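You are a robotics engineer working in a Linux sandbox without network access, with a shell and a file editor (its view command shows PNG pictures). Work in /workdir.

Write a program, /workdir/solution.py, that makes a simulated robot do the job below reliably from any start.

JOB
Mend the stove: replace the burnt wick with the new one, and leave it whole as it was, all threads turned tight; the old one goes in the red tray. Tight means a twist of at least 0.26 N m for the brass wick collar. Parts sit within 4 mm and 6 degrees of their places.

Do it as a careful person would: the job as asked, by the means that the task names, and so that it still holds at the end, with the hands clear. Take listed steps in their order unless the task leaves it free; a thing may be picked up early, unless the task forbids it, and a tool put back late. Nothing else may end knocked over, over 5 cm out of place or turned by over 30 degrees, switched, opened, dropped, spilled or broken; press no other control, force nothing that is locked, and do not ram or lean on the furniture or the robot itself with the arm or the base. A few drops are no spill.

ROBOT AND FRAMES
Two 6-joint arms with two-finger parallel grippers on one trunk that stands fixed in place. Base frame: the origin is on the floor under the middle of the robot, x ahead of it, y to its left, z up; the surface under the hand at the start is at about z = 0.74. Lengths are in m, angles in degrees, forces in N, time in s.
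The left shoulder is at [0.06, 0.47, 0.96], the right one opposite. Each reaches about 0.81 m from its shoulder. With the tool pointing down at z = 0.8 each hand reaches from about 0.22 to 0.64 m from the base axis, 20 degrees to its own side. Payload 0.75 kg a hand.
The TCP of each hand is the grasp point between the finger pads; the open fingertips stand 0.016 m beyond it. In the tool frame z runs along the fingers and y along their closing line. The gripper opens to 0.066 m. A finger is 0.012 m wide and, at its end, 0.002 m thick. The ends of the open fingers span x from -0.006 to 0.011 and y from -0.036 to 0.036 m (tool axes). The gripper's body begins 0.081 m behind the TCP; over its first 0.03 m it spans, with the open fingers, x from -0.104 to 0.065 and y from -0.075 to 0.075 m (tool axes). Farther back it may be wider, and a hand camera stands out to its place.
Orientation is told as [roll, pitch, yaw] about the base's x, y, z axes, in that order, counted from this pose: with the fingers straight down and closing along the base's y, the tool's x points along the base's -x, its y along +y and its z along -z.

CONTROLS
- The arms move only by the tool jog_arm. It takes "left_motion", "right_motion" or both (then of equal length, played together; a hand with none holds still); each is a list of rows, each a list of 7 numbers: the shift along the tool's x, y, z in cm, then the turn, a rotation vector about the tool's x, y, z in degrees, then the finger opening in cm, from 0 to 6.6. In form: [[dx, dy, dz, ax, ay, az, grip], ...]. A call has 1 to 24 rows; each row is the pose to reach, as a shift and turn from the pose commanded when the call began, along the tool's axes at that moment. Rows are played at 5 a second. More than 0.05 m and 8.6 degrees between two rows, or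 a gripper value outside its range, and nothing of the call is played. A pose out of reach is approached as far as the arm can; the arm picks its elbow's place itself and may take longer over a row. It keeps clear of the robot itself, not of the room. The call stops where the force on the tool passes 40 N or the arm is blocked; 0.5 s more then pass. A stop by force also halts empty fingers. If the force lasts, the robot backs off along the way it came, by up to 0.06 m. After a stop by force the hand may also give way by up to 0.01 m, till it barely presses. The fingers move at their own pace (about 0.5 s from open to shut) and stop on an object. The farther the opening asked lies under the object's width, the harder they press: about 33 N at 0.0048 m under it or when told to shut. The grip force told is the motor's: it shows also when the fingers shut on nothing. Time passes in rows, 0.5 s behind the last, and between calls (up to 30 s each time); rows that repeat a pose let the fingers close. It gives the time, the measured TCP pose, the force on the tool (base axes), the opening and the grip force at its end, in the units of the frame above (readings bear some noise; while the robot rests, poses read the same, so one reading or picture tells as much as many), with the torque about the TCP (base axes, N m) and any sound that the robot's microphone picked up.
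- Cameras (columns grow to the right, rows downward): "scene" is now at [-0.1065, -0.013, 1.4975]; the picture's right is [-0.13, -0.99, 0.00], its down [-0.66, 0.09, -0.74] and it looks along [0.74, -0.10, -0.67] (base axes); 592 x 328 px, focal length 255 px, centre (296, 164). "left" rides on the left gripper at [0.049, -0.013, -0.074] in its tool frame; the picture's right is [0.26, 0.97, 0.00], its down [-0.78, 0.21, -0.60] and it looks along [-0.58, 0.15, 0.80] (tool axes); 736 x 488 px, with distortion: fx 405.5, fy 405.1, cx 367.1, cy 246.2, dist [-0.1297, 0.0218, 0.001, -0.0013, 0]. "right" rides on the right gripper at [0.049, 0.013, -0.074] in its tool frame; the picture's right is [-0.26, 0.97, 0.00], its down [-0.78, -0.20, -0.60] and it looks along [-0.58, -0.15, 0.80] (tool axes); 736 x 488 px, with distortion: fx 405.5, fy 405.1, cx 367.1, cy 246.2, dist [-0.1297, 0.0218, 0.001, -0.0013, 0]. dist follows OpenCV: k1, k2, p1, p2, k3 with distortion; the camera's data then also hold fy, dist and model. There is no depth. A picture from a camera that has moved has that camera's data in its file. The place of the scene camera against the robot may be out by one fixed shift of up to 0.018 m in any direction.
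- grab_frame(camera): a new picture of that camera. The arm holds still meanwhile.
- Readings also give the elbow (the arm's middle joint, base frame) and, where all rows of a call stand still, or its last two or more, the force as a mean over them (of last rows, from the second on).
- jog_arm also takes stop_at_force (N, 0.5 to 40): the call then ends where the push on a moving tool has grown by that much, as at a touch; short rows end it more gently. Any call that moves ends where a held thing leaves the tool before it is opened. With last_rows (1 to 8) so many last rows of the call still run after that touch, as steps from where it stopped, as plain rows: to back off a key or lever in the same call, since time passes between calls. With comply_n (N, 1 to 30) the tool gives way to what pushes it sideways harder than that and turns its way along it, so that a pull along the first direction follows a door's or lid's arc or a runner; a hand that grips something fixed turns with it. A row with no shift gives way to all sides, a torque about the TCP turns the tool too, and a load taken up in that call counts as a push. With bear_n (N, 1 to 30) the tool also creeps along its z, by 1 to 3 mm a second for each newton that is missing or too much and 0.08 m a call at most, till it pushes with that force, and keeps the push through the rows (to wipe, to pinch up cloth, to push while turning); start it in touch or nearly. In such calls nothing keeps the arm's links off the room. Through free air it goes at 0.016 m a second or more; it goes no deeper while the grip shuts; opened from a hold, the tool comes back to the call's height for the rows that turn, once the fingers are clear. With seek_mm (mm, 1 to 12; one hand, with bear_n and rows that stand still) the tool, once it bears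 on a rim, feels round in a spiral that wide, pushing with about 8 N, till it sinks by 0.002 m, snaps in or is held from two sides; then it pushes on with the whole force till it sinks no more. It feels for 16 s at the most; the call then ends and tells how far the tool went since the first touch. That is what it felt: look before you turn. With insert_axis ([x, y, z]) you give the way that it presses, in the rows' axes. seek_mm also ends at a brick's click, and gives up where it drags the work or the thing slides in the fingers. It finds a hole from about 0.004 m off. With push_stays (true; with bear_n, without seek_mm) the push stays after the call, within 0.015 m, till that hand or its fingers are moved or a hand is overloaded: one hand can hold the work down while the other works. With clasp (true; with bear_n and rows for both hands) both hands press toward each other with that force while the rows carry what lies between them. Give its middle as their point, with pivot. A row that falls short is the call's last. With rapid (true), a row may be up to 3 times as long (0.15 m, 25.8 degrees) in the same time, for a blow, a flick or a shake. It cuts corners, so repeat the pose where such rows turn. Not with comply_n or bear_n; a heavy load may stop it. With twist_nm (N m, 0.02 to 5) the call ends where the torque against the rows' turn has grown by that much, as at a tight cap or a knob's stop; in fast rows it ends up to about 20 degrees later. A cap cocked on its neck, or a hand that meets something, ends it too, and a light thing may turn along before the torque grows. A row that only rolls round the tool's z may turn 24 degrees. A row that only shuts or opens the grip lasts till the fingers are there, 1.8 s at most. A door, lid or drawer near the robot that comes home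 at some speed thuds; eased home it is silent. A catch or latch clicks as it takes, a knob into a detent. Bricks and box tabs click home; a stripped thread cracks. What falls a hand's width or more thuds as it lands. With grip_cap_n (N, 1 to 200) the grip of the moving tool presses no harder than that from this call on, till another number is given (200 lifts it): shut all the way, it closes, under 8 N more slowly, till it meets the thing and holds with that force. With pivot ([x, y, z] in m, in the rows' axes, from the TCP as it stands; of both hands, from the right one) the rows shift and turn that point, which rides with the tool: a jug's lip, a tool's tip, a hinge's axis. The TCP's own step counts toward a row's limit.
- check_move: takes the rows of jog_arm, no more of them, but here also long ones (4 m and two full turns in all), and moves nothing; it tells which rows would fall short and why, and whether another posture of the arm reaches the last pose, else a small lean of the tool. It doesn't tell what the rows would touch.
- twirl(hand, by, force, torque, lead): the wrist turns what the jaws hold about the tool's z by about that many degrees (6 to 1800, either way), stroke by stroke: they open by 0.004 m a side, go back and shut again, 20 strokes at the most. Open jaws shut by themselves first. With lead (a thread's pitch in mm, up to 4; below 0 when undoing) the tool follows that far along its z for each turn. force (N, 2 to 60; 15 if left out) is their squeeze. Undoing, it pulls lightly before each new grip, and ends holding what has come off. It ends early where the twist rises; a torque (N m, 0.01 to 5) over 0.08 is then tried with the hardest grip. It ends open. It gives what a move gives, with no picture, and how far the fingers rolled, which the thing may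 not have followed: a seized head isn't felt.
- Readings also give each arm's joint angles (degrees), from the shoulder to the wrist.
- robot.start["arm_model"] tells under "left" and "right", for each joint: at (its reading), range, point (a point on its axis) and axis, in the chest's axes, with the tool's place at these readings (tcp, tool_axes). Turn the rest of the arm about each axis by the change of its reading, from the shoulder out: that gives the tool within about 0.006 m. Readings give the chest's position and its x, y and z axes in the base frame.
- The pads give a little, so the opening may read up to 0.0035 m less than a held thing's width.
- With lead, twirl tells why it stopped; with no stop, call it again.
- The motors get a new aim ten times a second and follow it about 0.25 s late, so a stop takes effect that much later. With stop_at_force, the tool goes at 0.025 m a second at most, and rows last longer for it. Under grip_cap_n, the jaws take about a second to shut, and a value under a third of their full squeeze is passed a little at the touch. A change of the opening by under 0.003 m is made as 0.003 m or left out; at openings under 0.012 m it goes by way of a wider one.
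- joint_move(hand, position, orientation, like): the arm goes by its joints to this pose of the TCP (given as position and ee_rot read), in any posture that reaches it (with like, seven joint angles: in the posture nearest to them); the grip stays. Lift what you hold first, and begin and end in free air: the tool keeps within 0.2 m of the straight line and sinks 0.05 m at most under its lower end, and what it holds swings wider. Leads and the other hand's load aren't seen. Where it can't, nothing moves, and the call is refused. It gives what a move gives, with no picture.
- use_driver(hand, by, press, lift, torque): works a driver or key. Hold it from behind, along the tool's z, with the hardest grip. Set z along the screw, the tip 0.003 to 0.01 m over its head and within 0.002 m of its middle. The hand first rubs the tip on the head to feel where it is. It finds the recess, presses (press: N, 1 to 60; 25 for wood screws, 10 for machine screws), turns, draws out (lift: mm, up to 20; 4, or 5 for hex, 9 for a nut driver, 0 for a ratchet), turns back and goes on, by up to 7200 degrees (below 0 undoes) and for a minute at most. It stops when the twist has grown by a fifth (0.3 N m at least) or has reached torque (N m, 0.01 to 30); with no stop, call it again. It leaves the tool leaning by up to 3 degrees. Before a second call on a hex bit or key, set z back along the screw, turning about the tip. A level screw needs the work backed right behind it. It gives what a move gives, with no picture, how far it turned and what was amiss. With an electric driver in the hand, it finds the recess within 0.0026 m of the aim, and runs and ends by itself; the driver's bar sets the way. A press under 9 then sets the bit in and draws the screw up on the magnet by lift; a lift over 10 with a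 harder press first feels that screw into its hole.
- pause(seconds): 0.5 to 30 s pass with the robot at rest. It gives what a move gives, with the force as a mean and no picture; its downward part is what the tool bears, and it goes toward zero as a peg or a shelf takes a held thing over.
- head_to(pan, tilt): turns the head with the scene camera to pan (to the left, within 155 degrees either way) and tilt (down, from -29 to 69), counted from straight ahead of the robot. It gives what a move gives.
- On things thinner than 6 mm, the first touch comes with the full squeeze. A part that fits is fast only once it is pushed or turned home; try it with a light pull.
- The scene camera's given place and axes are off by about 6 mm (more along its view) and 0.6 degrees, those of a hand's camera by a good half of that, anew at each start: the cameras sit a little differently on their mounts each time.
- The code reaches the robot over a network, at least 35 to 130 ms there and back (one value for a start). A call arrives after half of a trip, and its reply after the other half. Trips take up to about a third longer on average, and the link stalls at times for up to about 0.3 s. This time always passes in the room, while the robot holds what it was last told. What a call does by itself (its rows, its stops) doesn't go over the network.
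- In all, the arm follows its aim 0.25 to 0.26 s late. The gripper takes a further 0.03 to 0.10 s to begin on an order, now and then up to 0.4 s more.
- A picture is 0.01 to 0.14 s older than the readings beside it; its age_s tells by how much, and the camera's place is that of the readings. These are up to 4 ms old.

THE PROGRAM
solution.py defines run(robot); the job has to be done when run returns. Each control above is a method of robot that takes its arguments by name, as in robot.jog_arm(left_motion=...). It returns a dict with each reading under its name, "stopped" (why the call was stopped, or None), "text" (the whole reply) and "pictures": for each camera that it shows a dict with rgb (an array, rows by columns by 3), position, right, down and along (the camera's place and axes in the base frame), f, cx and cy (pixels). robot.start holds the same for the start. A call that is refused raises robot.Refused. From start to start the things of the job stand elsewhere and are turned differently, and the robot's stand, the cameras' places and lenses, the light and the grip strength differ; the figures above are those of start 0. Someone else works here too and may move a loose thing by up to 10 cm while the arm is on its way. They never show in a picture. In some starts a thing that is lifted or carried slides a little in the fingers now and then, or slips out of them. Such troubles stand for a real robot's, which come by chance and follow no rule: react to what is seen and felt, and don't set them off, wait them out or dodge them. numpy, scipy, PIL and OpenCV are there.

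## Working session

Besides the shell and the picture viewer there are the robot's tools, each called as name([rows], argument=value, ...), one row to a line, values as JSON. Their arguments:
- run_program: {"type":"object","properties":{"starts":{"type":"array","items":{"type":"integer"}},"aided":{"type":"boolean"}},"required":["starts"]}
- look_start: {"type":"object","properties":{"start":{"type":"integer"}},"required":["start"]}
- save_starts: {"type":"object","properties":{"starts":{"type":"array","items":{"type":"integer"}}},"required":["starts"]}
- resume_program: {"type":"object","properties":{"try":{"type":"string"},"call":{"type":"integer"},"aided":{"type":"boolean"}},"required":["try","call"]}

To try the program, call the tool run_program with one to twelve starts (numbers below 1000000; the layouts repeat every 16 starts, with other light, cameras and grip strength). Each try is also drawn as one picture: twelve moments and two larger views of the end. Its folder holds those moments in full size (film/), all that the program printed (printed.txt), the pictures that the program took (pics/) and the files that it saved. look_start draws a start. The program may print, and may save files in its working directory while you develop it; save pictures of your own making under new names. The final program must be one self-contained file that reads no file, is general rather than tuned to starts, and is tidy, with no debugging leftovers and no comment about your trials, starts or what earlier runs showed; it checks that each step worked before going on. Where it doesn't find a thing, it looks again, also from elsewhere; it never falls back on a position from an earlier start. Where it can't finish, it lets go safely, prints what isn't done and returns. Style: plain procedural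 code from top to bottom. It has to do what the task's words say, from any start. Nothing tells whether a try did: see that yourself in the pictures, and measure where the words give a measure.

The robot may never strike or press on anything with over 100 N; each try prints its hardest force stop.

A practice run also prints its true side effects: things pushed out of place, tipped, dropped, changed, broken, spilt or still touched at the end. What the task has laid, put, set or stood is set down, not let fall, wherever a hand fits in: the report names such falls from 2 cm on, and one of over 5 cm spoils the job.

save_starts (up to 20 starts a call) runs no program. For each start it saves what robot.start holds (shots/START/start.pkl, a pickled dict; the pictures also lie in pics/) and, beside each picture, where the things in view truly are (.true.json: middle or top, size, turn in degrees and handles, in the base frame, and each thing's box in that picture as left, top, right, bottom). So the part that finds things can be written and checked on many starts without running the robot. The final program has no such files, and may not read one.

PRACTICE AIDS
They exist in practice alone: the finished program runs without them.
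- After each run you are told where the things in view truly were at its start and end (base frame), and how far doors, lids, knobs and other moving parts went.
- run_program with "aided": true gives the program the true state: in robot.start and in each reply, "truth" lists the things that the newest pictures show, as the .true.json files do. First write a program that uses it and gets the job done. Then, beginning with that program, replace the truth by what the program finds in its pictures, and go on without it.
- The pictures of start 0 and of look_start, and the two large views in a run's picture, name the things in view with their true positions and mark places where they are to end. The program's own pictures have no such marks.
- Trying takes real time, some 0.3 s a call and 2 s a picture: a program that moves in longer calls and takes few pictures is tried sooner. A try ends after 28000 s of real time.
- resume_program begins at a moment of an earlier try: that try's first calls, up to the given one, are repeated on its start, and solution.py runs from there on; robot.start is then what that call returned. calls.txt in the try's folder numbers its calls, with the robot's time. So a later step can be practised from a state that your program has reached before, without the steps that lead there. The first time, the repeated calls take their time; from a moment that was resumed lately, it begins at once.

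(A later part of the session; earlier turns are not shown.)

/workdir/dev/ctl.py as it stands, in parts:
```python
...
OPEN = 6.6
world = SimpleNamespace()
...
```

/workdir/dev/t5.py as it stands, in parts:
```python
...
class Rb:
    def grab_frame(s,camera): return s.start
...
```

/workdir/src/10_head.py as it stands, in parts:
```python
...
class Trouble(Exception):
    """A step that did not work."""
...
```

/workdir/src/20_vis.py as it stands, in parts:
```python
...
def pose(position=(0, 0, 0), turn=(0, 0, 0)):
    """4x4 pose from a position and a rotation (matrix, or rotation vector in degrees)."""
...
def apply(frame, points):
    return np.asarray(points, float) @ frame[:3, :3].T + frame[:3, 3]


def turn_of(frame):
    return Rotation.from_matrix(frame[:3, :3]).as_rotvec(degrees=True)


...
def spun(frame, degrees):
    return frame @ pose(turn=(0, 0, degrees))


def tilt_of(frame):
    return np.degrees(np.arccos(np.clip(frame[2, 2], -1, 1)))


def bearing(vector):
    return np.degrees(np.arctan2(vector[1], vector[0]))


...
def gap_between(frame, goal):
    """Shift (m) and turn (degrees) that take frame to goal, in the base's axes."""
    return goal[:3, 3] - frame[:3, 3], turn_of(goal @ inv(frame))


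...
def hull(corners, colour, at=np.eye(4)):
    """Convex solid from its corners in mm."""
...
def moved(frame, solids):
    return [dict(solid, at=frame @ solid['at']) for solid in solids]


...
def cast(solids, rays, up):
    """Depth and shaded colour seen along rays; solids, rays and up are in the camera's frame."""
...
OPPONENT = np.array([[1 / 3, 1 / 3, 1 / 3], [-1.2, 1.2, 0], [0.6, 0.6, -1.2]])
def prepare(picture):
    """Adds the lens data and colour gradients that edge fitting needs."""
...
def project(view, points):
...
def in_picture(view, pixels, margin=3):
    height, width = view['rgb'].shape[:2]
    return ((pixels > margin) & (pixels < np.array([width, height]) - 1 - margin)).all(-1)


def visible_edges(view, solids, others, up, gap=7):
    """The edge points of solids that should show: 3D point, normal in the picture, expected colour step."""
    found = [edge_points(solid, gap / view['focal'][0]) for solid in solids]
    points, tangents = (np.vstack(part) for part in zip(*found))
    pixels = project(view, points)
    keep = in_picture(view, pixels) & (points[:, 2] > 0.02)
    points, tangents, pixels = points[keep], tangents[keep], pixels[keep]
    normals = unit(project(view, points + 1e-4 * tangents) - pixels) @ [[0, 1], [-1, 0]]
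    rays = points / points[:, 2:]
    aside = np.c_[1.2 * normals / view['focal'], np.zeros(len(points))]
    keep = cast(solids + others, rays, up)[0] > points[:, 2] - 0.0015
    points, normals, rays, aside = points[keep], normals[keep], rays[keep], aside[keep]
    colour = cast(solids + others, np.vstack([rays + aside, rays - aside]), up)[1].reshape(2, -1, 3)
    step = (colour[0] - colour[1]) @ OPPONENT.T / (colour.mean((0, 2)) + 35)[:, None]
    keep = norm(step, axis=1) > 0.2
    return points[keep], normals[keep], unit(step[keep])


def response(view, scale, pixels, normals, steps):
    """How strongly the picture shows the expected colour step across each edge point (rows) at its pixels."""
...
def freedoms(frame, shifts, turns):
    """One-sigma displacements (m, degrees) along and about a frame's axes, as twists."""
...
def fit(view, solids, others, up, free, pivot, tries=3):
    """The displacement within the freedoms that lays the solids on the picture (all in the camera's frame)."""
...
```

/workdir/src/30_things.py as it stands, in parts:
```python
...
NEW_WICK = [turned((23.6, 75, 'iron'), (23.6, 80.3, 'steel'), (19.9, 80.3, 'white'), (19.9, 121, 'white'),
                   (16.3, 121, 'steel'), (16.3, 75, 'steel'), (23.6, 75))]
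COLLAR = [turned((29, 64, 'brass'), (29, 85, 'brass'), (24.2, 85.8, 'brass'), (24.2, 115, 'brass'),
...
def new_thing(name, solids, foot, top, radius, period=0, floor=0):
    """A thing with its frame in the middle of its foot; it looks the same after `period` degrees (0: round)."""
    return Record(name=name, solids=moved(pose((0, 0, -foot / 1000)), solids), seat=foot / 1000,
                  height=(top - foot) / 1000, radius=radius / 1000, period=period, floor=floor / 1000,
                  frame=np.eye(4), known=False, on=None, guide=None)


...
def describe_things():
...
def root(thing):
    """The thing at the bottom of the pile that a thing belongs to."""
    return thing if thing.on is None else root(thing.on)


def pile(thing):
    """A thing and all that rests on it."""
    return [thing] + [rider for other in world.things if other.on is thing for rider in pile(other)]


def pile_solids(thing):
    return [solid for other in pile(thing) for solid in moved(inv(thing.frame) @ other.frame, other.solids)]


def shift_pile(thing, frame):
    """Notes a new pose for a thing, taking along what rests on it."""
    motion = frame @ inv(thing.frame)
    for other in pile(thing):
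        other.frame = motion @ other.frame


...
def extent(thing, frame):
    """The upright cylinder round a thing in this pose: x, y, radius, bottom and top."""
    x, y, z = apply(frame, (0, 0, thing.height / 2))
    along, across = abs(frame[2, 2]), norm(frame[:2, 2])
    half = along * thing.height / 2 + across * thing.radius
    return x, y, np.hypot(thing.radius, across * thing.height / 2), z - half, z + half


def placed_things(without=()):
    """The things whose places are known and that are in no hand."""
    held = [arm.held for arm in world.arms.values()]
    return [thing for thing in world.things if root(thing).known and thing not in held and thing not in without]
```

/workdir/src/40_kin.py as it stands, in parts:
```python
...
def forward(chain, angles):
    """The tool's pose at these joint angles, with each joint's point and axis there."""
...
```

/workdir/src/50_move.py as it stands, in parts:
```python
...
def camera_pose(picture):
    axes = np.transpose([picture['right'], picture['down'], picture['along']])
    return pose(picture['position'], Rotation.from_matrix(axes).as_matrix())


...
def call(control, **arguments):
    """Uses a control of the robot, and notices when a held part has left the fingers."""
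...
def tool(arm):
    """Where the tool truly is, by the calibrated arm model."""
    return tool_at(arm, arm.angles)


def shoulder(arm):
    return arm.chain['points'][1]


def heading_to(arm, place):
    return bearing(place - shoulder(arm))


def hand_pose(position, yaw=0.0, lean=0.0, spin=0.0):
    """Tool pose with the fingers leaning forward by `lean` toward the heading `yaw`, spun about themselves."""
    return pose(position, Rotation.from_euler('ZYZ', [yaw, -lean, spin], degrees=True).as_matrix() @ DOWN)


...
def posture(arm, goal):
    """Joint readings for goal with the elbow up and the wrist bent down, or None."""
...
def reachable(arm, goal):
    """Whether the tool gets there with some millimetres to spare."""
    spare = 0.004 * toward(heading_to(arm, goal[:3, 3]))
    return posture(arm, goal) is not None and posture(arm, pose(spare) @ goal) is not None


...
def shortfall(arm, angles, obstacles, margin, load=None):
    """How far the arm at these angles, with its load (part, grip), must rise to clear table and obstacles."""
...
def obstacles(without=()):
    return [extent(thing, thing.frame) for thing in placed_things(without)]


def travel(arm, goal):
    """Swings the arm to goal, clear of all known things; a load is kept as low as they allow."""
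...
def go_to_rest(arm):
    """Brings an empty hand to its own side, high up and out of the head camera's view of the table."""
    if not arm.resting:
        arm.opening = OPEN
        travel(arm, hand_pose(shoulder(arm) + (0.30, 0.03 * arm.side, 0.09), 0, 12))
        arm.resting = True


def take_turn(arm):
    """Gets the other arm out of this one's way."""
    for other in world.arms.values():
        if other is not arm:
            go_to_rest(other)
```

```bash
cd /workdir; cat > src/60_see.py <<'E'
# ---------------------------------------------------------------- looking

SEEN = 0.35     # the share of a model's edges that must match for the thing to count as seen


def finger_cover(gap):
    """Solids, in the tool's frame, that take in all of the fingers that the hand camera can see."""
    wedge = [(9, -1, 17), (-3, -1, 17), (9, 2.7, 17), (-3, 2.7, 17), (-21, -1, -70), (-21, 30, -70),
             (20.5, 27, -40), (20.5, -1, -40), (19.5, 30, -70)]
    knuckle = [(x, y, z) for x, z in ((18, -34), (25, -38), (28.5, -45), (27, -53), (18, -70), (5, -70))
               for y in (2, 27)]
    return both_fingers(wedge, 'unknown', gap) + both_fingers(knuckle, 'unknown', gap)


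def both_fingers(corners, colour, gap):
    return [hull([(x, side * y, z) for x, y, z in corners], colour, pose((0, side * gap / 2, 0))) for side in (1, -1)]


def look(arm):
    """A picture of the hand camera, with its pose and what hides parts of it."""
    view = prepare(world.robot.grab_frame(camera=arm.name)['pictures'][arm.name])
    view.update(pose=tool(arm) @ arm.mount, cover=moved(inv(arm.mount), finger_cover(arm.gap)))
    return view


def look_from_head(pan, tilt):
    for arm in world.arms.values():
        if not arm.held:
            go_to_rest(arm)
    call('head_to', pan=pan, tilt=tilt)
    picture = world.robot.grab_frame(camera='scene')['pictures']['scene']
    return dict(prepare(picture), pose=camera_pose(picture), cover=[])


def viewing_pose(arm, target, distance, lean=0, turn=0, spin=0):
    """A pose within reach, as near as may be to the one asked for, from which the hand camera faces target."""
    for scale in (1, 0.85, 1.2, 0.7, 1.45):
        for more in (0, 10, 20, 30):
            axes = hand_pose((0, 0, 0), heading_to(arm, target) + turn, lean + more, spin)
            camera = axes @ arm.mount
            goal = pose(target - scale * distance * camera[:3, 2] - camera[:3, 3]) @ axes
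            if reachable(arm, goal) and shortfall(arm, posture(arm, goal), obstacles(), CLEARANCE) < 0:
                return goal
    return None


def look_at(arm, target, distance, **way):
    arm.opening = OPEN
    goal = viewing_pose(arm, target, distance, **way)
    if goal is None:
        raise Trouble(f'the {arm.name} hand cannot get a view of {np.round(target, 2)}')
    take_turn(arm)
    travel(arm, goal)
    return look(arm)


def seen_from(view, frame, solids, others):
    """Solids at frame, all that may hide them, and the way up, in the camera's frame."""
    camera = inv(view['pose'])
    return moved(camera @ frame, solids), view['cover'] + moved(camera, others), camera[:3, 2]


def locate(view, solids, frame, free, others=(), tries=3):
    """Fits solids that lie near frame; `free` are twists in the base frame. Gives the fit, with the new frame."""
    camera = inv(view['pose'])
    spins = free[:, 3:] @ camera[:3, :3].T
    twists = np.c_[free[:, :3] @ camera[:3, :3].T + np.cross(camera[:3, 3], spins), spins]
    result = fit(view, *seen_from(view, frame, solids, others), twists, (camera @ frame)[:3, 3], tries)
    result['frame'] = view['pose'] @ result['motion'] @ camera @ frame
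    return result


def surroundings(without):
    """The solids, in the base frame, of all known things but these."""
    return [solid for thing in world.things if root(thing).known and thing not in without
            for solid in moved(thing.frame, thing.solids)]


def observe(view, thing, shifts, turns, frame=None):
    """Measures a thing, with what rests on it, near where it should be; tells whether it is there."""
    frame = thing.frame if frame is None else frame
    free = freedoms(pose(apply(frame, (0, 0, thing.height / 2))), shifts, turns)
    result = locate(view, pile_solids(thing), frame, free, surroundings(pile(thing)))
    if result['share'] < SEEN or result['count'] < 15:
        return False
    shift_pile(thing, result['frame'])
    return True


def observe_standing(view, thing, shift=0.006):
    """Measures a thing that stands flat on the table."""
    flat = pose((*thing.frame[:2, 3], world.table), (0, 0, bearing(thing.frame[:, 0])))
    return observe(view, thing, (shift, shift, 0.0015), (0.4, 0.4, 3 if thing.period else 0), flat)


def observe_held(view, arm):
    """Measures how the held part sits in the fingers."""
    part = arm.held
    for scale in (1, 3):
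        free = freedoms(tool(arm), np.array([0.002, 0.001, 0.002]) * scale, np.array([2, 3, 2]) * scale)
        result = locate(view, part.solids, part.frame, free, surroundings([part]))
        if result['share'] > SEEN + 0.15 / scale:
            part.frame = result['frame']
            arm.grip = inv(part.frame) @ tool(arm)
            return True
    return False


def is_round(solid):
    return 'points' in solid and norm(solid['at'][:2, 2:]) < 0.005


def best_yaw(view, solids, frame, period):
    """Turns a frame about its own axis till the handles, knobs and bars among the solids match best."""
    odd, plain = [s for s in solids if not is_round(s)], [s for s in solids if is_round(s)]

    def match(turned_frame):
        points, normals, steps = visible_edges(view, *seen_from(view, turned_frame, odd, moved(frame, plain)))
        if not len(points):
            return 0
        return (np.tanh(response(view, 'coarse', project(view, points)[:, None], normals, steps) / 0.2) - 0.2).sum()

    return max((spun(frame, yaw) for yaw in np.arange(0, period, 2.5)), key=match)


# ---------------------------------------------------------------- calibrating

def calibrate_mount(arm):
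    """Finds the camera's place on the hand from the open fingers, held over bare table."""
    tips = [(x, y, z) for xs, width, z in (((7.9, -1.9), 1.7, 16), ((14.5, -8.6), 15.2, -16))
            for x in xs for y in (0, width)]
    shafts = [(x, y, z) for xs, width, z in (((15.5, -9.6), 16, -14), ((30, -20), 36, -60))
              for x in xs for y in (-1, width)]
    for aside in (0.3, 0.15, 0.4):
        spot = free_spot(0.1, [arm], (0.45, shoulder(arm)[1] - arm.side * (0.47 - aside)))
        view = look_at(arm, spot, 0.22)
        fits = []
        for depth in (-0.005, 0, 0.005):
            guess = pose((0, 0, depth)) @ inv(arm.mount)
            result = fit(view, moved(guess, both_fingers(tips, 'black', arm.gap)),
                         moved(guess, both_fingers(shafts, 'unknown', arm.gap)), np.array([0, 0, -1.0]),
                         freedoms(np.eye(4), 0.003, 0.3), guess[:3, 3])
            fits.append((result['share'], inv(result['motion'] @ guess)))
        share, mount = max(fits, key=lambda pair: pair[0])
        if share > 0.45:
            arm.mount = mount
            return
    raise Trouble(f'the {arm.name} camera does not show its fingers')


def solve_calibration(arm, sightings, stove, stove_fixed):
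    """Joint offsets, camera mount and stove pose that best explain how the hand camera saw the stove."""
    def unpack(x):
        place = pose(stove[:3, 3] + x[9:12], (0, 0, bearing(stove[:, 0]) + x[12]))
        return x[:6], x[6:9], place, arm.mount @ pose(x[13:16], x[16:])

    def misses(x):
        offsets, shift, place, mount = unpack(x)
        out = [offsets / (0.5, 0.5, 0.5, 3, 3, 3), x[13:] / (0.0004, 0.0004, 0.0015, 0.3, 0.3, 0.3),
               [(place[2, 3] - world.table) / 0.003], x[9:13] / (0.0003, 0.0003, 0.0003, 0.3) * stove_fixed]
        drift = []
        for angles, seen in sightings:
            frame = pose(shift) @ forward(arm.chain, angles + offsets)[0]
            gap, turn = gap_between(frame @ mount @ seen, place)
            out += [gap / 0.0007, turn / (0.2, 0.2, 0.4)]
            drift.append(frame[:3, 3] - forward(arm.chain, angles)[0][:3, 3])
        return np.concatenate(out + [np.mean(drift, 0) / 0.004])

    scale = [1] * 6 + [0.003] * 6 + [1] + [0.001] * 3 + [0.3] * 3
    solution = least_squares(misses, np.zeros(19), loss='soft_l1', f_scale=2, x_scale=scale)
    return unpack(solution.x), np.sqrt(np.mean(solution.fun ** 2))


def sight_stove(view, first):
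    """The stove's pose as an uncalibrated arm sees it, or None."""
    tank = world.tank
    solids, frame, others = pile_solids(tank), tank.frame, surroundings(pile(tank))
    about = pose(view['pose'][:3, 3])
    wide = np.vstack([freedoms(about, 0.012, 2.5), freedoms(frame, 0, (0, 0, 2))])
    result = locate(view, [s for s in solids if is_round(s) or not first], frame, wide, others, tries=6)
    frame = best_yaw(view, solids, result['frame'], 360) if first else result['frame']
    result = locate(view, solids, frame, freedoms(frame, 0.003, (1.5, 1.5, 3)), others)
    return result['frame'] if result['share'] > SEEN else None


def calibrate(arm):
    """Learns where this hand and its camera truly are, from several views of the stove."""
    if arm.calibrated:
        return
    tank, sightings = world.tank, []
    stove_fixed = any(other.calibrated for other in world.arms.values())
    calibrate_mount(arm)
    ways = [(10, 30, 0), (-5, 0, 0), (20, 0, 0), (8, -30, 0), (15, 0, -80), (15, 15, 40), (25, -15, 0), (5, 15, -40)]
    for lean, turn, spin in ways:
        top = max(extent(thing, thing.frame)[4] for thing in pile(tank))
        target = np.r_[tank.frame[:2, 3], world.table + 0.6 * (top - world.table)]
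        way = dict(lean=lean, turn=turn * arm.side, spin=spin * arm.side)
        if viewing_pose(arm, target, 0.29, **way) is None:
            continue
        view = look_at(arm, target, 0.29, **way)
        frame = sight_stove(view, first=not sightings and not stove_fixed)
        if frame is None:
            continue
        sightings.append((arm.angles.copy(), inv(view['pose']) @ frame))
        stove = tank.frame if stove_fixed else frame
        (arm.offsets, arm.shift, stove, mount), miss = solve_calibration(arm, sightings, stove, stove_fixed)
        shift_pile(tank, stove)
        if len(sightings) >= (3 if stove_fixed else 5) and miss < 1.5:
            arm.mount, arm.calibrated = mount, True
            world.table = world.table if stove_fixed else stove[2, 3]
            return
    raise Trouble(f'the {arm.name} arm could not be calibrated on the stove')


# ---------------------------------------------------------------- finding

def resting_pose(thing, tilt, yaw):
    """The thing's frame when it rests, tilted so far, with its middle over the origin."""
    turn = Rotation.from_euler('ZY', [yaw, tilt], degrees=True).as_matrix()
    outline = thing.solids[0]['points'] + (0, thing.solids[0]['at'][2, 3] - thing.height / 2)
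    lowest = (outline @ (-np.sin(np.radians(tilt)), np.cos(np.radians(tilt)))).min()
    lowest = min(lowest, -thing.height / 2 * abs(turn[2, 2]))
    return pose((0, 0, -lowest), turn) @ pose((0, 0, -thing.height / 2))


def lying_tilt(thing):
    return min(range(55, 110), key=lambda tilt: apply(resting_pose(thing, tilt, 0), (0, 0, thing.height / 2))[2])


def attitudes(thing, fallen):
    """The ways in which a thing may rest on the table."""
    yaws = range(0, 90, 15) if thing.period == 90 else [0]
    ways = [pose(turn=(0, 0, yaw)) for yaw in yaws]
    if fallen:
        ways += [resting_pose(thing, 180, yaw) for yaw in yaws]
        ways += [resting_pose(thing, lying_tilt(thing), yaw) for yaw in range(0, 360, 20) if thing.height > 0.03]
    return ways


def square(half, step):
    """Shifts along the table that fill a square."""
    line = np.arange(-int(half / step), int(half / step) + 1) * step
    return np.stack([*np.meshgrid(line, line), np.zeros((len(line),) * 2)], -1)


def likely_poses(view, solids, ways, centre, span, size):
    """Scans the table round centre for the solids' edges; gives scored poses."""
    camera, found = inv(view['pose']), []
    side = min(0.3 * norm(centre - view['pose'][:3, 3]), 2 * span)
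    for cell in centre + square(span + side / 2 - 0.001, side).reshape(-1, 3):
        if not in_picture(view, project(view, apply(camera, cell)), -20):
            continue
        pixel = norm(cell - view['pose'][:3, 3]) / view['focal'][0]
        scale, stride = ('coarse', 3) if size > 25 * pixel else ('fine', 1.3)
        shifts = square(side / 2 + stride * pixel, stride * pixel)
        for way in ways:
            frame = pose(cell) @ way
            points, normals, steps = visible_edges(view, moved(camera @ frame, solids), [], camera[:3, 2], 2 * stride)
            if len(points) < 10:
                continue
            pick = np.linspace(0, len(points) - 1, min(len(points), 100)).astype(int)
            pixels = project(view, points[pick, None] + shifts.reshape(-1, 3) @ camera[:3, :3].T)
            scores = np.tanh(response(view, scale, pixels, normals[pick], steps[pick]) / 0.2).mean(0)
            scores = scores.reshape(shifts.shape[:2])
            for peak in np.argwhere((scores == maximum_filter(scores, 7)) & (scores > 0.15)):
                found.append((scores[tuple(peak)], pose(shifts[tuple(peak)]) @ frame))
    return sorted(found, key=lambda pair: -pair[0])


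def search(view, thing, centre, span, fallen=False):
    """Where a thing may be within `span` of centre: fits, the best first."""
    group = pile(thing)
    solids, others = pile_solids(thing), surroundings(group)
    plain = [s for s in solids if is_round(s) or thing.period == 90]
    taken = [extent(other, other.frame) for other in placed_things(group) if other.on is None and not other.floor]
    results = []
    for _, frame in likely_poses(view, plain, attitudes(thing, fallen), np.r_[centre[:2], world.table], span,
                                 thing.radius):
        middle = apply(frame, (0, 0, thing.height / 2))
        if not world.near_edge < middle[0] < world.far_edge or any(
                np.hypot(middle[0] - x, middle[1] - y) < 0.7 * radius for x, y, radius, _, _ in taken):
            continue
        upright = tilt_of(frame) < 1
        free = freedoms(pose(middle), (0.003, 0.003, 0.002), (1, 1, 6) if upright else (3, 3, 8))
        results.append(locate(view, plain, frame, free, others, tries=1))
        if len(results) == (12 if fallen else 6):
            break
    results = sorted((r for r in results if r['share'] > SEEN and r['count'] > 8), key=lambda r: -r['share'])
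    for result in results[:1] if thing.period > 90 else []:
        result['frame'] = best_yaw(view, solids, result['frame'], thing.period)
    return results


def spot_from_head(things, pan, tilt):
    """Notes the rough places of those of the things that the head camera shows."""
    view = look_from_head(pan, tilt)
    for thing in things:
        results = search(view, thing, np.array([0.45, 0.0]), 0.75, thing.fallen)
        if results:
            shift_pile(thing, results[0]['frame'])
            thing.known = True


def survey():
    """Finds the stove, the tray and the new wick with the head camera."""
    for pan, tilt in ((0, 48), (25, 42), (-25, 42), (10, 58)):
        spot_from_head([t for t in (world.tank, world.tray, world.new_wick) if not t.known], pan, tilt)
        if world.tank.known and world.tray.known and world.new_wick.known:
            return
    if not world.tank.known:
        raise Trouble('the stove is nowhere to be seen')


E
sed -i 's/frame=np.eye(4), known=False, on=None/frame=np.eye(4), known=False, fallen=False, on=None/' src/30_things.py
cat > dev/lib.py <<'E'
import glob,pickle,time,sys,json
for _f in sorted(glob.glob('/workdir/src/[1-8]*.py')): exec(compile(open(_f).read(),_f,'exec'))
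np.set_printoptions(precision=4,suppress=True,linewidth=170)
def overlay(view,solids,frame=np.eye(4),others=(),img=None,scale=1,col=(255,0,255),gamma=0.7,gap=4):
    if img is None: img=cv2.resize((255*(view['rgb']/255)**gamma).astype('uint8'),None,fx=scale,fy=scale,interpolation=cv2.INTER_CUBIC)
    if solids:
        pts,n,st=visible_edges(view,*seen_from(view,frame,solids,list(others)),gap)
        for u in project(view,pts): cv2.circle(img,tuple(np.round(((u+0.5)*scale-0.5)*16).astype(int)),12,col,-1,cv2.LINE_AA,4)
    return img
def sheet(imgs,out='/workdir/pics/m.png',cols=2):
    h=max(i.shape[0] for i in imgs);w=max(i.shape[1] for i in imgs);rows=(len(imgs)+cols-1)//cols
    W=np.zeros((h*rows,w*cols,3),'uint8')
    for k,i in enumerate(imgs): W[(k//cols)*h:(k//cols)*h+i.shape[0],(k%cols)*w:(k%cols)*w+i.shape[1]]=i
    cv2.imwrite(out,W[...,::-1])
def fmt(T): return f"{(T[:3,3]*1000).round(1)} {turn_of(T).round(1)}"
E
cat > dev/t11.py <<'E'
exec(open('/workdir/dev/lib.py').read())
for s in map(int,sys.argv[1:]):
    d=pickle.load(open(f'/workdir/shots/{s}/start.pkl','rb'))
    T={x['name']:x for x in json.load(open(glob.glob(f'/workdir/shots/{s}/**/*scene*.true.json',recursive=True)[0]))['things']}
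    world.arms={};world.table=0.74;world.near_edge=0.22;world.far_edge=0.72;describe_things()
    p=d['pictures']['scene'];v=dict(prepare(p),pose=camera_pose(p),cover=[])
    o=f'{s}: '
    for th,n in((world.tank,'stove chimney'),(world.tray,'red tray'),(world.new_wick,'new wick')):
        t=time.time();r=search(v,th,np.array([0.45,0.0]),0.75)
        tr=np.array(T[n]['centre'][:2]) if n in T else np.full(2,np.nan)
        o+=f'| {th.name} {time.time()-t:.1f}s '
        if r:
            e=[norm(x['frame'][:2,3]-tr)*1000 for x in r]
            o+=f"err {e[0]:.0f} sh {r[0]['share']:.2f} n {r[0]['count']:.0f} yaw {bearing(r[0]['frame'][:,0]):.0f} false {max([x['share'] for x,k in zip(r,e) if k>40]+[0]):.2f} "
            shift_pile(th,r[0]['frame']);th.known=True
    print(o,flush=True)
E
export OMP_NUM_THREADS=1 OPENBLAS_NUM_THREADS=1; python3 dev/t11.py 0 1 2 3 4 5 6 7 > /tmp/a.txt & python3 dev/t11.py 8 9 10 11 12 13 14 15; wait; cat /tmp/a.txt
```

```text
8: | tank 1.6s err 3 sh 0.61 n 86 yaw 2 false 0.00 | red tray 1.7s err 13 sh 0.59 n 12 yaw 74 false 0.00 | new wick 0.3s err 305 sh 0.65 n 11 yaw 0 false 0.65 
9: | tank 1.9s err 19 sh 0.61 n 87 yaw 3 false 0.00 | red tray 2.1s err 15 sh 0.82 n 14 yaw -1 false 0.00 | new wick 0.4s err 280 sh 0.65 n 25 yaw -0 false 0.65 
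10: | tank 2.0s err 33 sh 0.68 n 94 yaw 2 false 0.00 | red tray 2.7s err 19 sh 0.57 n 12 yaw 59 false 0.00 | new wick 0.4s err 338 sh 0.70 n 10 yaw -0 false 0.70 
11: | tank 1.9s err 16 sh 0.68 n 92 yaw 2 false 0.00 | red tray 1.4s err 12 sh 0.80 n 14 yaw 14 false 0.00 | new wick 0.3s err 275 sh 0.81 n 12 yaw -0 false 0.81 
12: | tank 2.2s err 19 sh 0.65 n 93 yaw 2 false 0.00 | red tray 2.7s err 23 sh 0.64 n 14 yaw 44 false 0.00 | new wick 0.4s err 211 sh 0.73 n 14 yaw 0 false 0.73 
13: | tank 1.8s err 8 sh 0.51 n 72 yaw 3 false 0.00 | red tray 2.7s err 7 sh 0.72 n 16 yaw -1 false 0.00 | new wick 0.4s err 100 sh 0.58 n 23 yaw -0 false 0.58 
14: | tank 1.9s err 8 sh 0.56 n 77 yaw 3 false 0.00 | red tray 2.8s err nan sh 0.88 n 21 yaw 43 false 0.00 | new wick 0.4s err 199 sh 0.70 n 11 yaw -0 false 0.70 
15: | tank 2.0s err 9 sh 0.65 n 88 yaw 2 false 0.00 | red tray 1.9s err 9 sh 0.74 n 16 yaw 78 false 0.00 | new wick 0.3s err 133 sh 0.82 n 12 yaw -0 false 0.82 
0: | tank 1.9s err 18 sh 0.61 n 91 yaw 2 false 0.00 | red tray 2.4s err 17 sh 0.66 n 14 yaw 60 false 0.00 | new wick 0.4s err 244 sh 0.59 n 12 yaw -0 false 0.59 
1: | tank 1.9s err 19 sh 0.63 n 87 yaw 2 false 0.00 | red tray 1.8s err 12 sh 0.62 n 12 yaw 44 false 0.00 | new wick 0.3s err 152 sh 0.78 n 12 yaw -0 false 0.78 
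2: | tank 1.9s err 19 sh 0.65 n 88 yaw 0 false 0.00 | red tray 2.1s err 15 sh 0.64 n 12 yaw 13 false 0.00 | new wick 0.4s err 337 sh 0.69 n 8 yaw 0 false 0.69 
3: | tank 2.0s err 19 sh 0.53 n 76 yaw 3 false 0.00 | red tray 2.2s err 13 sh 0.52 n 10 yaw 29 false 0.00 | new wick 0.4s err 349 sh 0.63 n 10 yaw -0 false 0.63 
4: | tank 2.1s err 37 sh 0.69 n 94 yaw -0 false 0.67 | red tray 2.4s err 32 sh 0.48 n 9 yaw 13 false 0.00 | new wick 0.4s err 29 sh 0.61 n 23 yaw -0 false 0.58 
5: | tank 1.8s err 34 sh 0.68 n 95 yaw 3 false 0.00 | red tray 2.2s err 27 sh 0.46 n 10 yaw 29 false 0.00 | new wick 0.4s err 241 sh 0.57 n 20 yaw 0 false 0.57 
6: | tank 2.0s err 21 sh 0.65 n 91 yaw 0 false 0.00 | red tray 2.0s err 14 sh 0.72 n 14 yaw 30 false 0.00 | new wick 0.3s err 88 sh 0.70 n 10 yaw 0 false 0.70 
7: | tank 2.2s err 34 sh 0.67 n 90 yaw 0 false 0.64 | red tray 1.7s err 24 sh 0.64 n 11 yaw 60 false 0.00 | new wick 0.3s err 313 sh 0.75 n 13 yaw 0 false 0.75 
```

```bash
cd /workdir; cat > dev/t12.py <<'E'
exec(open('/workdir/dev/lib.py').read())
ims=[]
for s in [0,4,5,8,9,10,12,14]:
    d=pickle.load(open(f'/workdir/shots/{s}/start.pkl','rb'))
    T={x['name']:x for x in json.load(open(glob.glob(f'/workdir/shots/{s}/**/*scene*.true.json',recursive=True)[0]))['things']}
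    world.arms={};world.table=0.74;world.near_edge=0.22;world.far_edge=0.72;describe_things()
    p=d['pictures']['scene'];v=dict(prepare(p),pose=camera_pose(p),cover=[])
    th=world.new_wick
    c=likely_poses(v,th.solids,attitudes(th,False),np.array([0.45,0,0.74]),0.75,th.radius)
    tr=np.array(T['new wick']['centre'][:2])
    k=[i for i,(sc,f) in enumerate(c) if norm(f[:2,3]-tr)<0.04][0]
    print(s,len(c),'rank',k,round(c[k][0],2),[(round(sc,2),tuple(f[:2,3].round(2))) for sc,f in c[:3]])
    for f in (c[k][1],c[0][1]):
        r=locate(v,th.solids,f,freedoms(f,0.003,1),tries=1);print('   ',round(r['share'],2),round(r['count']))
        u=project(v,apply(inv(v['pose'])@f,[0,0,0.023])).astype(int)
        im=overlay(v,th.solids,r['frame'],scale=5,gamma=1);im=np.pad(im,((120,120),(120,120),(0,0)))
        ims.append(im[u[1]*5+20:u[1]*5+220,u[0]*5+20:u[0]*5+220])
sheet(ims,cols=8)
E
python3 dev/t12.py
```

```text
0 189 rank 107 0.24 [(np.float64(0.94), (np.float64(1.21), np.float64(0.14))), (np.float64(0.89), (np.float64(1.21), np.float64(0.14))), (np.float64(0.78), (np.float64(1.12), np.float64(0.06)))]
    0.51 21
    0.87 28
4 200 rank 20 0.48 [(np.float64(0.81), (np.float64(1.22), np.float64(0.07))), (np.float64(0.76), (np.float64(1.06), np.float64(0.12))), (np.float64(0.71), (np.float64(1.26), np.float64(0.44)))]
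    0.62 23
    0.77 29
5 176 rank 116 0.22 [(np.float64(0.94), (np.float64(1.19), np.float64(0.42))), (np.float64(0.92), (np.float64(1.18), np.float64(0.13))), (np.float64(0.9), (np.float64(1.18), np.float64(0.14)))]
    0.27 11
    0.87 28
8 174 rank 86 0.24 [(np.float64(0.94), (np.float64(1.15), np.float64(0.6))), (np.float64(0.9), (np.float64(1.16), np.float64(0.61))), (np.float64(0.86), (np.float64(1.19), np.float64(0.34)))]
    0.54 21
    0.9 29
9 206 rank 171 0.19 [(np.float64(0.98), (np.float64(1.24), np.float64(0.28))), (np.float64(0.96), (np.float64(0.99), np.float64(0.02))), (np.float64(0.91), (np.float64(1.21), np.float64(0.01)))]
    0.51 20
    0.9 29
10 200 rank 97 0.25 [(np.float64(0.85), (np.float64(1.15), np.float64(0.01))), (np.float64(0.78), (np.float64(1.01), np.float64(0.08))), (np.float64(0.78), (np.float64(1.15), np.float64(0.02)))]
    0.54 20
    0.81 30
12 235 rank 129 0.23 [(np.float64(0.8), (np.float64(0.94), np.float64(0.15))), (np.float64(0.78), (np.float64(1.07), np.float64(0.09))), (np.float64(0.77), (np.float64(1.2), np.float64(0.44)))]
    0.54 21
    0.76 29
14 128 rank 53 0.29 [(np.float64(0.73), (np.float64(1.08), np.float64(0.04))), (np.float64(0.73), (np.float64(1.18), np.float64(0.39))), (np.float64(0.68), (np.float64(0.96), np.float64(0.11)))]
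    0.52 20
    0.74 28
```

View /workdir/pics/m.png

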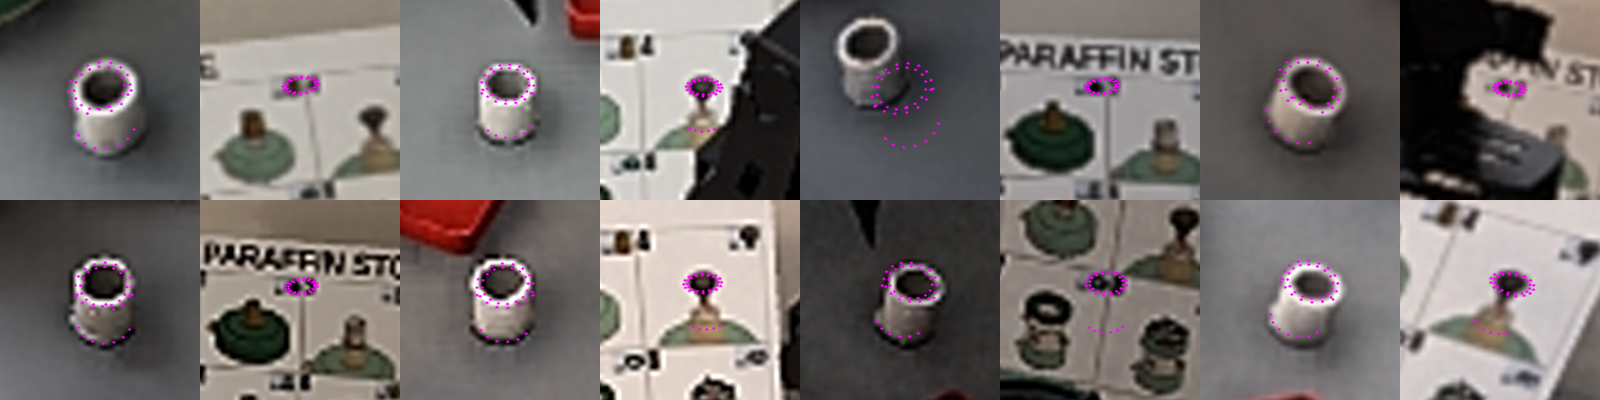

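```bash
cd /workdir; python3 - <<'E'
p='src/60_see.py';s=open(p).read()
a=s.index('def likely_poses');b=s.index('def spot_from_head')
s=s[:a]+'''def on_table(place):
    return world.near_edge < place[0] < world.far_edge


def likely_poses(view, solids, ways, centre, span, size):
    """Scans the table round centre for the solids' edges; gives scored poses, the best first."""
    camera, found = inv(view['pose']), []
    side = min(0.25 * norm(centre - view['pose'][:3, 3]), 2 * span)
    for cell in centre + square(span + side / 2 - 0.001, side).reshape(-1, 3):
        near, far = cell - (side / 2, 0, 0), cell + (side / 2, 0, 0)
        if not in_picture(view, project(view, apply(camera, cell)), -20) or not (on_table(near) or on_table(far)):
            continue
        pixel = norm(cell - view['pose'][:3, 3]) / view['focal'][0]
        scale, stride = ('coarse', 3) if size > 25 * pixel else ('fine', 1.3)
        shifts = square(side / 2 + stride * pixel, stride * pixel)
        for way in ways:
            frame = pose(cell) @ way
            points, normals, steps = visible_edges(view, moved(camera @ frame, solids), [], camera[:3, 2], 2 * stride)
            if len(points) < 10:
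                continue
            pick = np.linspace(0, len(points) - 1, min(len(points), 100)).astype(int)
            pixels = project(view, points[pick, None] + shifts.reshape(-1, 3) @ camera[:3, :3].T)
            scores = np.tanh(response(view, scale, pixels, normals[pick], steps[pick]) / 0.2).mean(0)
            scores = scores.reshape(shifts.shape[:2])
            for peak in np.argwhere((scores == maximum_filter(scores, 7)) & (scores > 0.12)):
                found.append((scores[tuple(peak)], pose(shifts[tuple(peak)]) @ frame))
    return sorted(found, key=lambda pair: -pair[0])


def likeness(view, thing, solids, frame, others):
    """Correlation between the picture and the colours expected of the solids and the table round them."""
    own, hiding, up = seen_from(view, frame, solids, others)
    top = max(other.frame[2, 3] + other.height for other in pile(thing)[1:]) - thing.frame[2, 3] if len(pile(thing)) > 1 else thing.height
    middle = apply(inv(view['pose']) @ frame, (0, 0, top / 2))
    points = middle + 1.25 * np.hypot(thing.radius, top / 2) * square(1, 0.07).reshape(-1, 3)
    points = points[in_picture(view, project(view, points), 0)]
    expected = cast(own + hiding, points / points[:, 2:], up)[1]
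    x, y = project(view, points).round().astype(int).T
    shown = np.isfinite(expected[:, 0])
    if shown.sum() < 100:
        return 0.0
    a, b = (colours[shown] @ OPPONENT.T for colours in (expected, view['rgb'][y, x]))
    a, b = a - a.mean(0), b - b.mean(0)
    return (a * b).sum() / (norm(a) * norm(b) + 1e-9)


def search(view, thing, centre, span, fallen=False):
    """Where a thing may be within `span` of centre: fits, the best first."""
    group = pile(thing)
    solids, others = pile_solids(thing), surroundings(group)
    plain = [s for s in solids if is_round(s) or thing.period == 90]
    taken = [extent(other, other.frame) for other in placed_things(group) if other.on is None and not other.floor]

    def possible(frame):
        middle = apply(frame, (0, 0, thing.height / 2))
        return on_table(middle) and all(norm(middle[:2] - (x, y)) > 0.7 * radius for x, y, radius, _, _ in taken)

    found = likely_poses(view, plain, attitudes(thing, fallen), np.r_[centre[:2], world.table], span, thing.radius)
    found = [(score, frame) for score, frame in found if possible(frame)][:80]
    found.sort(key=lambda pair: -pair[0] - likeness(view, thing, plain, pair[1], others))
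    results = []
    for _, frame in found[:12 if fallen else 4]:
        free = freedoms(pose(apply(frame, (0, 0, thing.height / 2))), (0.003, 0.003, 0.002),
                        (1, 1, 6) if tilt_of(frame) < 1 else (3, 3, 8))
        result = locate(view, plain, frame, free, others, tries=1)
        result['likeness'] = likeness(view, thing, plain, result['frame'], others)
        if result['share'] > SEEN and result['count'] > 8 and result['likeness'] > 0.2:
            results.append(result)
    results.sort(key=lambda result: -result['share'] - result['likeness'])
    for result in results[:1] if thing.period > 90 else []:
        result['frame'] = best_yaw(view, solids, result['frame'], thing.period)
    return results


'''+s[b:]
open(p,'w').write(s)
p='src/30_things.py';s=open(p).read()
s=s.replace("(16.3, 121, 'steel'), (16.3, 75, 'steel'), (23.6, 75))]","(16.3, 121, 'iron'), (16.3, 75, 'steel'), (23.6, 75))]")
open(p,'w').write(s)
p='src/20_vis.py';s=open(p).read()
s=s.replace("aside = np.c_[1.2 * normals / view['focal'], np.zeros(len(points))]","aside = np.c_[normals * np.minimum(1.2 / view['focal'], 0.0012 / points[:, 2:]), np.zeros(len(points))]")
open(p,'w').write(s)
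p='dev/t11.py';s=open(p).read()
s=s.replace("n {r[0]['count']:.0f} yaw","li {r[0]['likeness']:.2f} n {r[0]['count']:.0f} yaw").replace("max([x['share'] for","max([x['share']+x['likeness'] for")
open(p,'w').write(s)
E
export OMP_NUM_THREADS=1 OPENBLAS_NUM_THREADS=1; python3 dev/t11.py 0 1 2 3 4 5 6 7 > /tmp/a.txt & python3 dev/t11.py 8 9 10 11 12 13 14 15; wait; cat /tmp/a.txt
```

```text
8: | tank 1.4s err 4 sh 0.54 li 0.37 n 74 yaw 3 false 0.00 | red tray 1.1s err 13 sh 0.57 li 0.60 n 11 yaw 74 false 0.00 | new wick 0.2s err 8 sh 0.57 li 0.35 n 26 yaw 0 false 0.00 
9: | tank 1.4s err 13 sh 0.60 li 0.31 n 84 yaw -0 false 0.00 | red tray 1.4s err 14 sh 0.89 li 0.71 n 13 yaw -2 false 0.00 | new wick 0.2s err 15 sh 0.69 li 0.33 n 30 yaw -0 false 0.00 
10: | tank 1.5s err 30 sh 0.60 li 0.47 n 85 yaw -0 false 0.00 | red tray 1.6s err 19 sh 0.61 li 0.84 n 12 yaw 59 false 0.00 | new wick 0.2s err 21 sh 0.61 li 0.30 n 28 yaw -0 false 0.00 
11: | tank 1.5s err 17 sh 0.66 li 0.41 n 87 yaw 3 false 0.00 | red tray 1.0s err 7 sh 0.75 li 0.80 n 13 yaw 14 false 0.00 | new wick 0.2s 
12: | tank 1.5s err 16 sh 0.61 li 0.35 n 91 yaw 0 false 0.00 | red tray 1.5s err 22 sh 0.68 li 0.86 n 15 yaw 44 false 0.00 | new wick 0.2s 
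13: | tank 1.4s err 10 sh 0.49 li 0.33 n 69 yaw 3 false 0.00 | red tray 1.8s err 7 sh 0.72 li 0.88 n 14 yaw -1 false 0.00 | new wick 0.2s 
14: | tank 1.4s err 7 sh 0.55 li 0.49 n 75 yaw 2 false 0.00 | red tray 1.4s err nan sh 0.88 li 0.90 n 21 yaw 43 false 0.00 | new wick 0.2s err 4 sh 0.54 li 0.28 n 24 yaw 0 false 0.00 
15: | tank 1.4s err 7 sh 0.55 li 0.43 n 74 yaw 3 false 0.00 | red tray 1.0s err 9 sh 0.74 li 0.89 n 16 yaw 78 false 0.00 | new wick 0.2s 
0: | tank 1.4s err 18 sh 0.55 li 0.37 n 83 yaw 2 false 0.00 | red tray 1.6s err 14 sh 0.72 li 0.86 n 15 yaw 58 false 0.00 | new wick 0.2s err 16 sh 0.57 li 0.32 n 26 yaw -0 false 0.00 
1: | tank 1.5s err 21 sh 0.57 li 0.46 n 76 yaw -0 false 0.00 | red tray 1.1s err 12 sh 0.62 li 0.88 n 12 yaw 44 false 0.00 | new wick 0.2s err 15 sh 0.48 li 0.23 n 22 yaw -0 false 0.00 
2: | tank 1.5s err 14 sh 0.55 li 0.46 n 71 yaw 0 false 0.00 | red tray 1.0s err 15 sh 0.64 li 0.88 n 11 yaw 12 false 0.00 | new wick 0.2s err 16 sh 0.57 li 0.41 n 26 yaw -0 false 0.00 
3: | tank 1.6s err 20 sh 0.50 li 0.39 n 75 yaw -0 false 0.00 | red tray 1.3s err 13 sh 0.53 li 0.86 n 11 yaw 29 false 0.00 | new wick 0.2s err 20 sh 0.64 li 0.48 n 30 yaw 0 false 0.00 
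4: | tank 1.5s err 39 sh 0.62 li 0.52 n 84 yaw 3 false 0.00 | red tray 1.4s | new wick 0.2s err 29 sh 0.65 li 0.40 n 29 yaw 0 false 0.00 
5: | tank 1.6s err 33 sh 0.60 li 0.43 n 84 yaw 3 false 0.00 | red tray 1.6s err 21 sh 0.48 li 0.60 n 9 yaw 17 false 0.00 | new wick 0.2s err 21 sh 0.60 li 0.31 n 27 yaw 0 false 0.00 
6: | tank 1.5s err 22 sh 0.60 li 0.41 n 82 yaw 3 false 0.00 | red tray 1.1s err 14 sh 0.72 li 0.84 n 14 yaw 30 false 0.00 | new wick 0.2s 
7: | tank 1.6s err 39 sh 0.57 li 0.49 n 74 yaw 3 false 0.00 | red tray 1.0s err 25 sh 0.58 li 0.68 n 10 yaw 60 false 0.00 | new wick 0.2s err 25 sh 0.60 li 0.23 n 27 yaw 0 false 0.00 
```

```bash
cd /workdir; cat > dev/t12.py <<'E'
exec(open('/workdir/dev/lib.py').read())
ims=[]
for s in [0,1,6,11,12,13,15,7]:
    d=pickle.load(open(f'/workdir/shots/{s}/start.pkl','rb'))
    T={x['name']:x for x in json.load(open(glob.glob(f'/workdir/shots/{s}/**/*scene*.true.json',recursive=True)[0]))['things']}
    world.arms={};world.table=0.74;world.near_edge=0.22;world.far_edge=0.72;describe_things()
    p=d['pictures']['scene'];v=dict(prepare(p),pose=camera_pose(p),cover=[])
    th=world.new_wick
    c=likely_poses(v,th.solids,attitudes(th,False),np.array([0.45,0,0.74]),0.75,th.radius)
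    tr=np.array(T['new wick']['centre'][:2])
    k=[i for i,(sc,f) in enumerate(c) if norm(f[:2,3]-tr)<0.04][0]
    f=c[k][1]
    r=locate(v,th.solids,f,freedoms(f,0.003,1),tries=1);print(s,len(c),'rank',k,round(c[k][0],2),round(r['share'],2),round(r['count']),likeness(v,th,th.solids,r['frame'],[]).round(2))
    own,hid,up=seen_from(v,r['frame'],th.solids,[]);m=apply(inv(v['pose'])@r['frame'],(0,0,0.023));pts=m+0.0415*square(1,0.07).reshape(-1,3)
    e=cast(own,pts/pts[:,2:],up)[1].reshape(29,29,3);x,y=project(v,pts).round().astype(int).T
    ims.append(cv2.resize(np.vstack([e,v['rgb'][y,x].reshape(29,29,3)]).astype('uint8'),None,fx=5,fy=5,interpolation=cv2.INTER_NEAREST))
sheet(ims,cols=8)
E
python3 dev/t12.py
```

```text
0 1 rank 0 0.31 0.57 26 0.27
1 1 rank 0 0.15 0.49 22 0.28Traceback (most recent call last):
  File "/workdir/dev/t12.py", line 11, in <module>
    k=[i for i,(sc,f) in enumerate(c) if norm(f[:2,3]-tr)<0.04][0]
      ~~~~~~~~~~~~~~~~~~~~~~~~~~~~~~~~~~~~~~~~~~~~~~~~~~~~~~~~~^^^
IndexError: list index out of range
```

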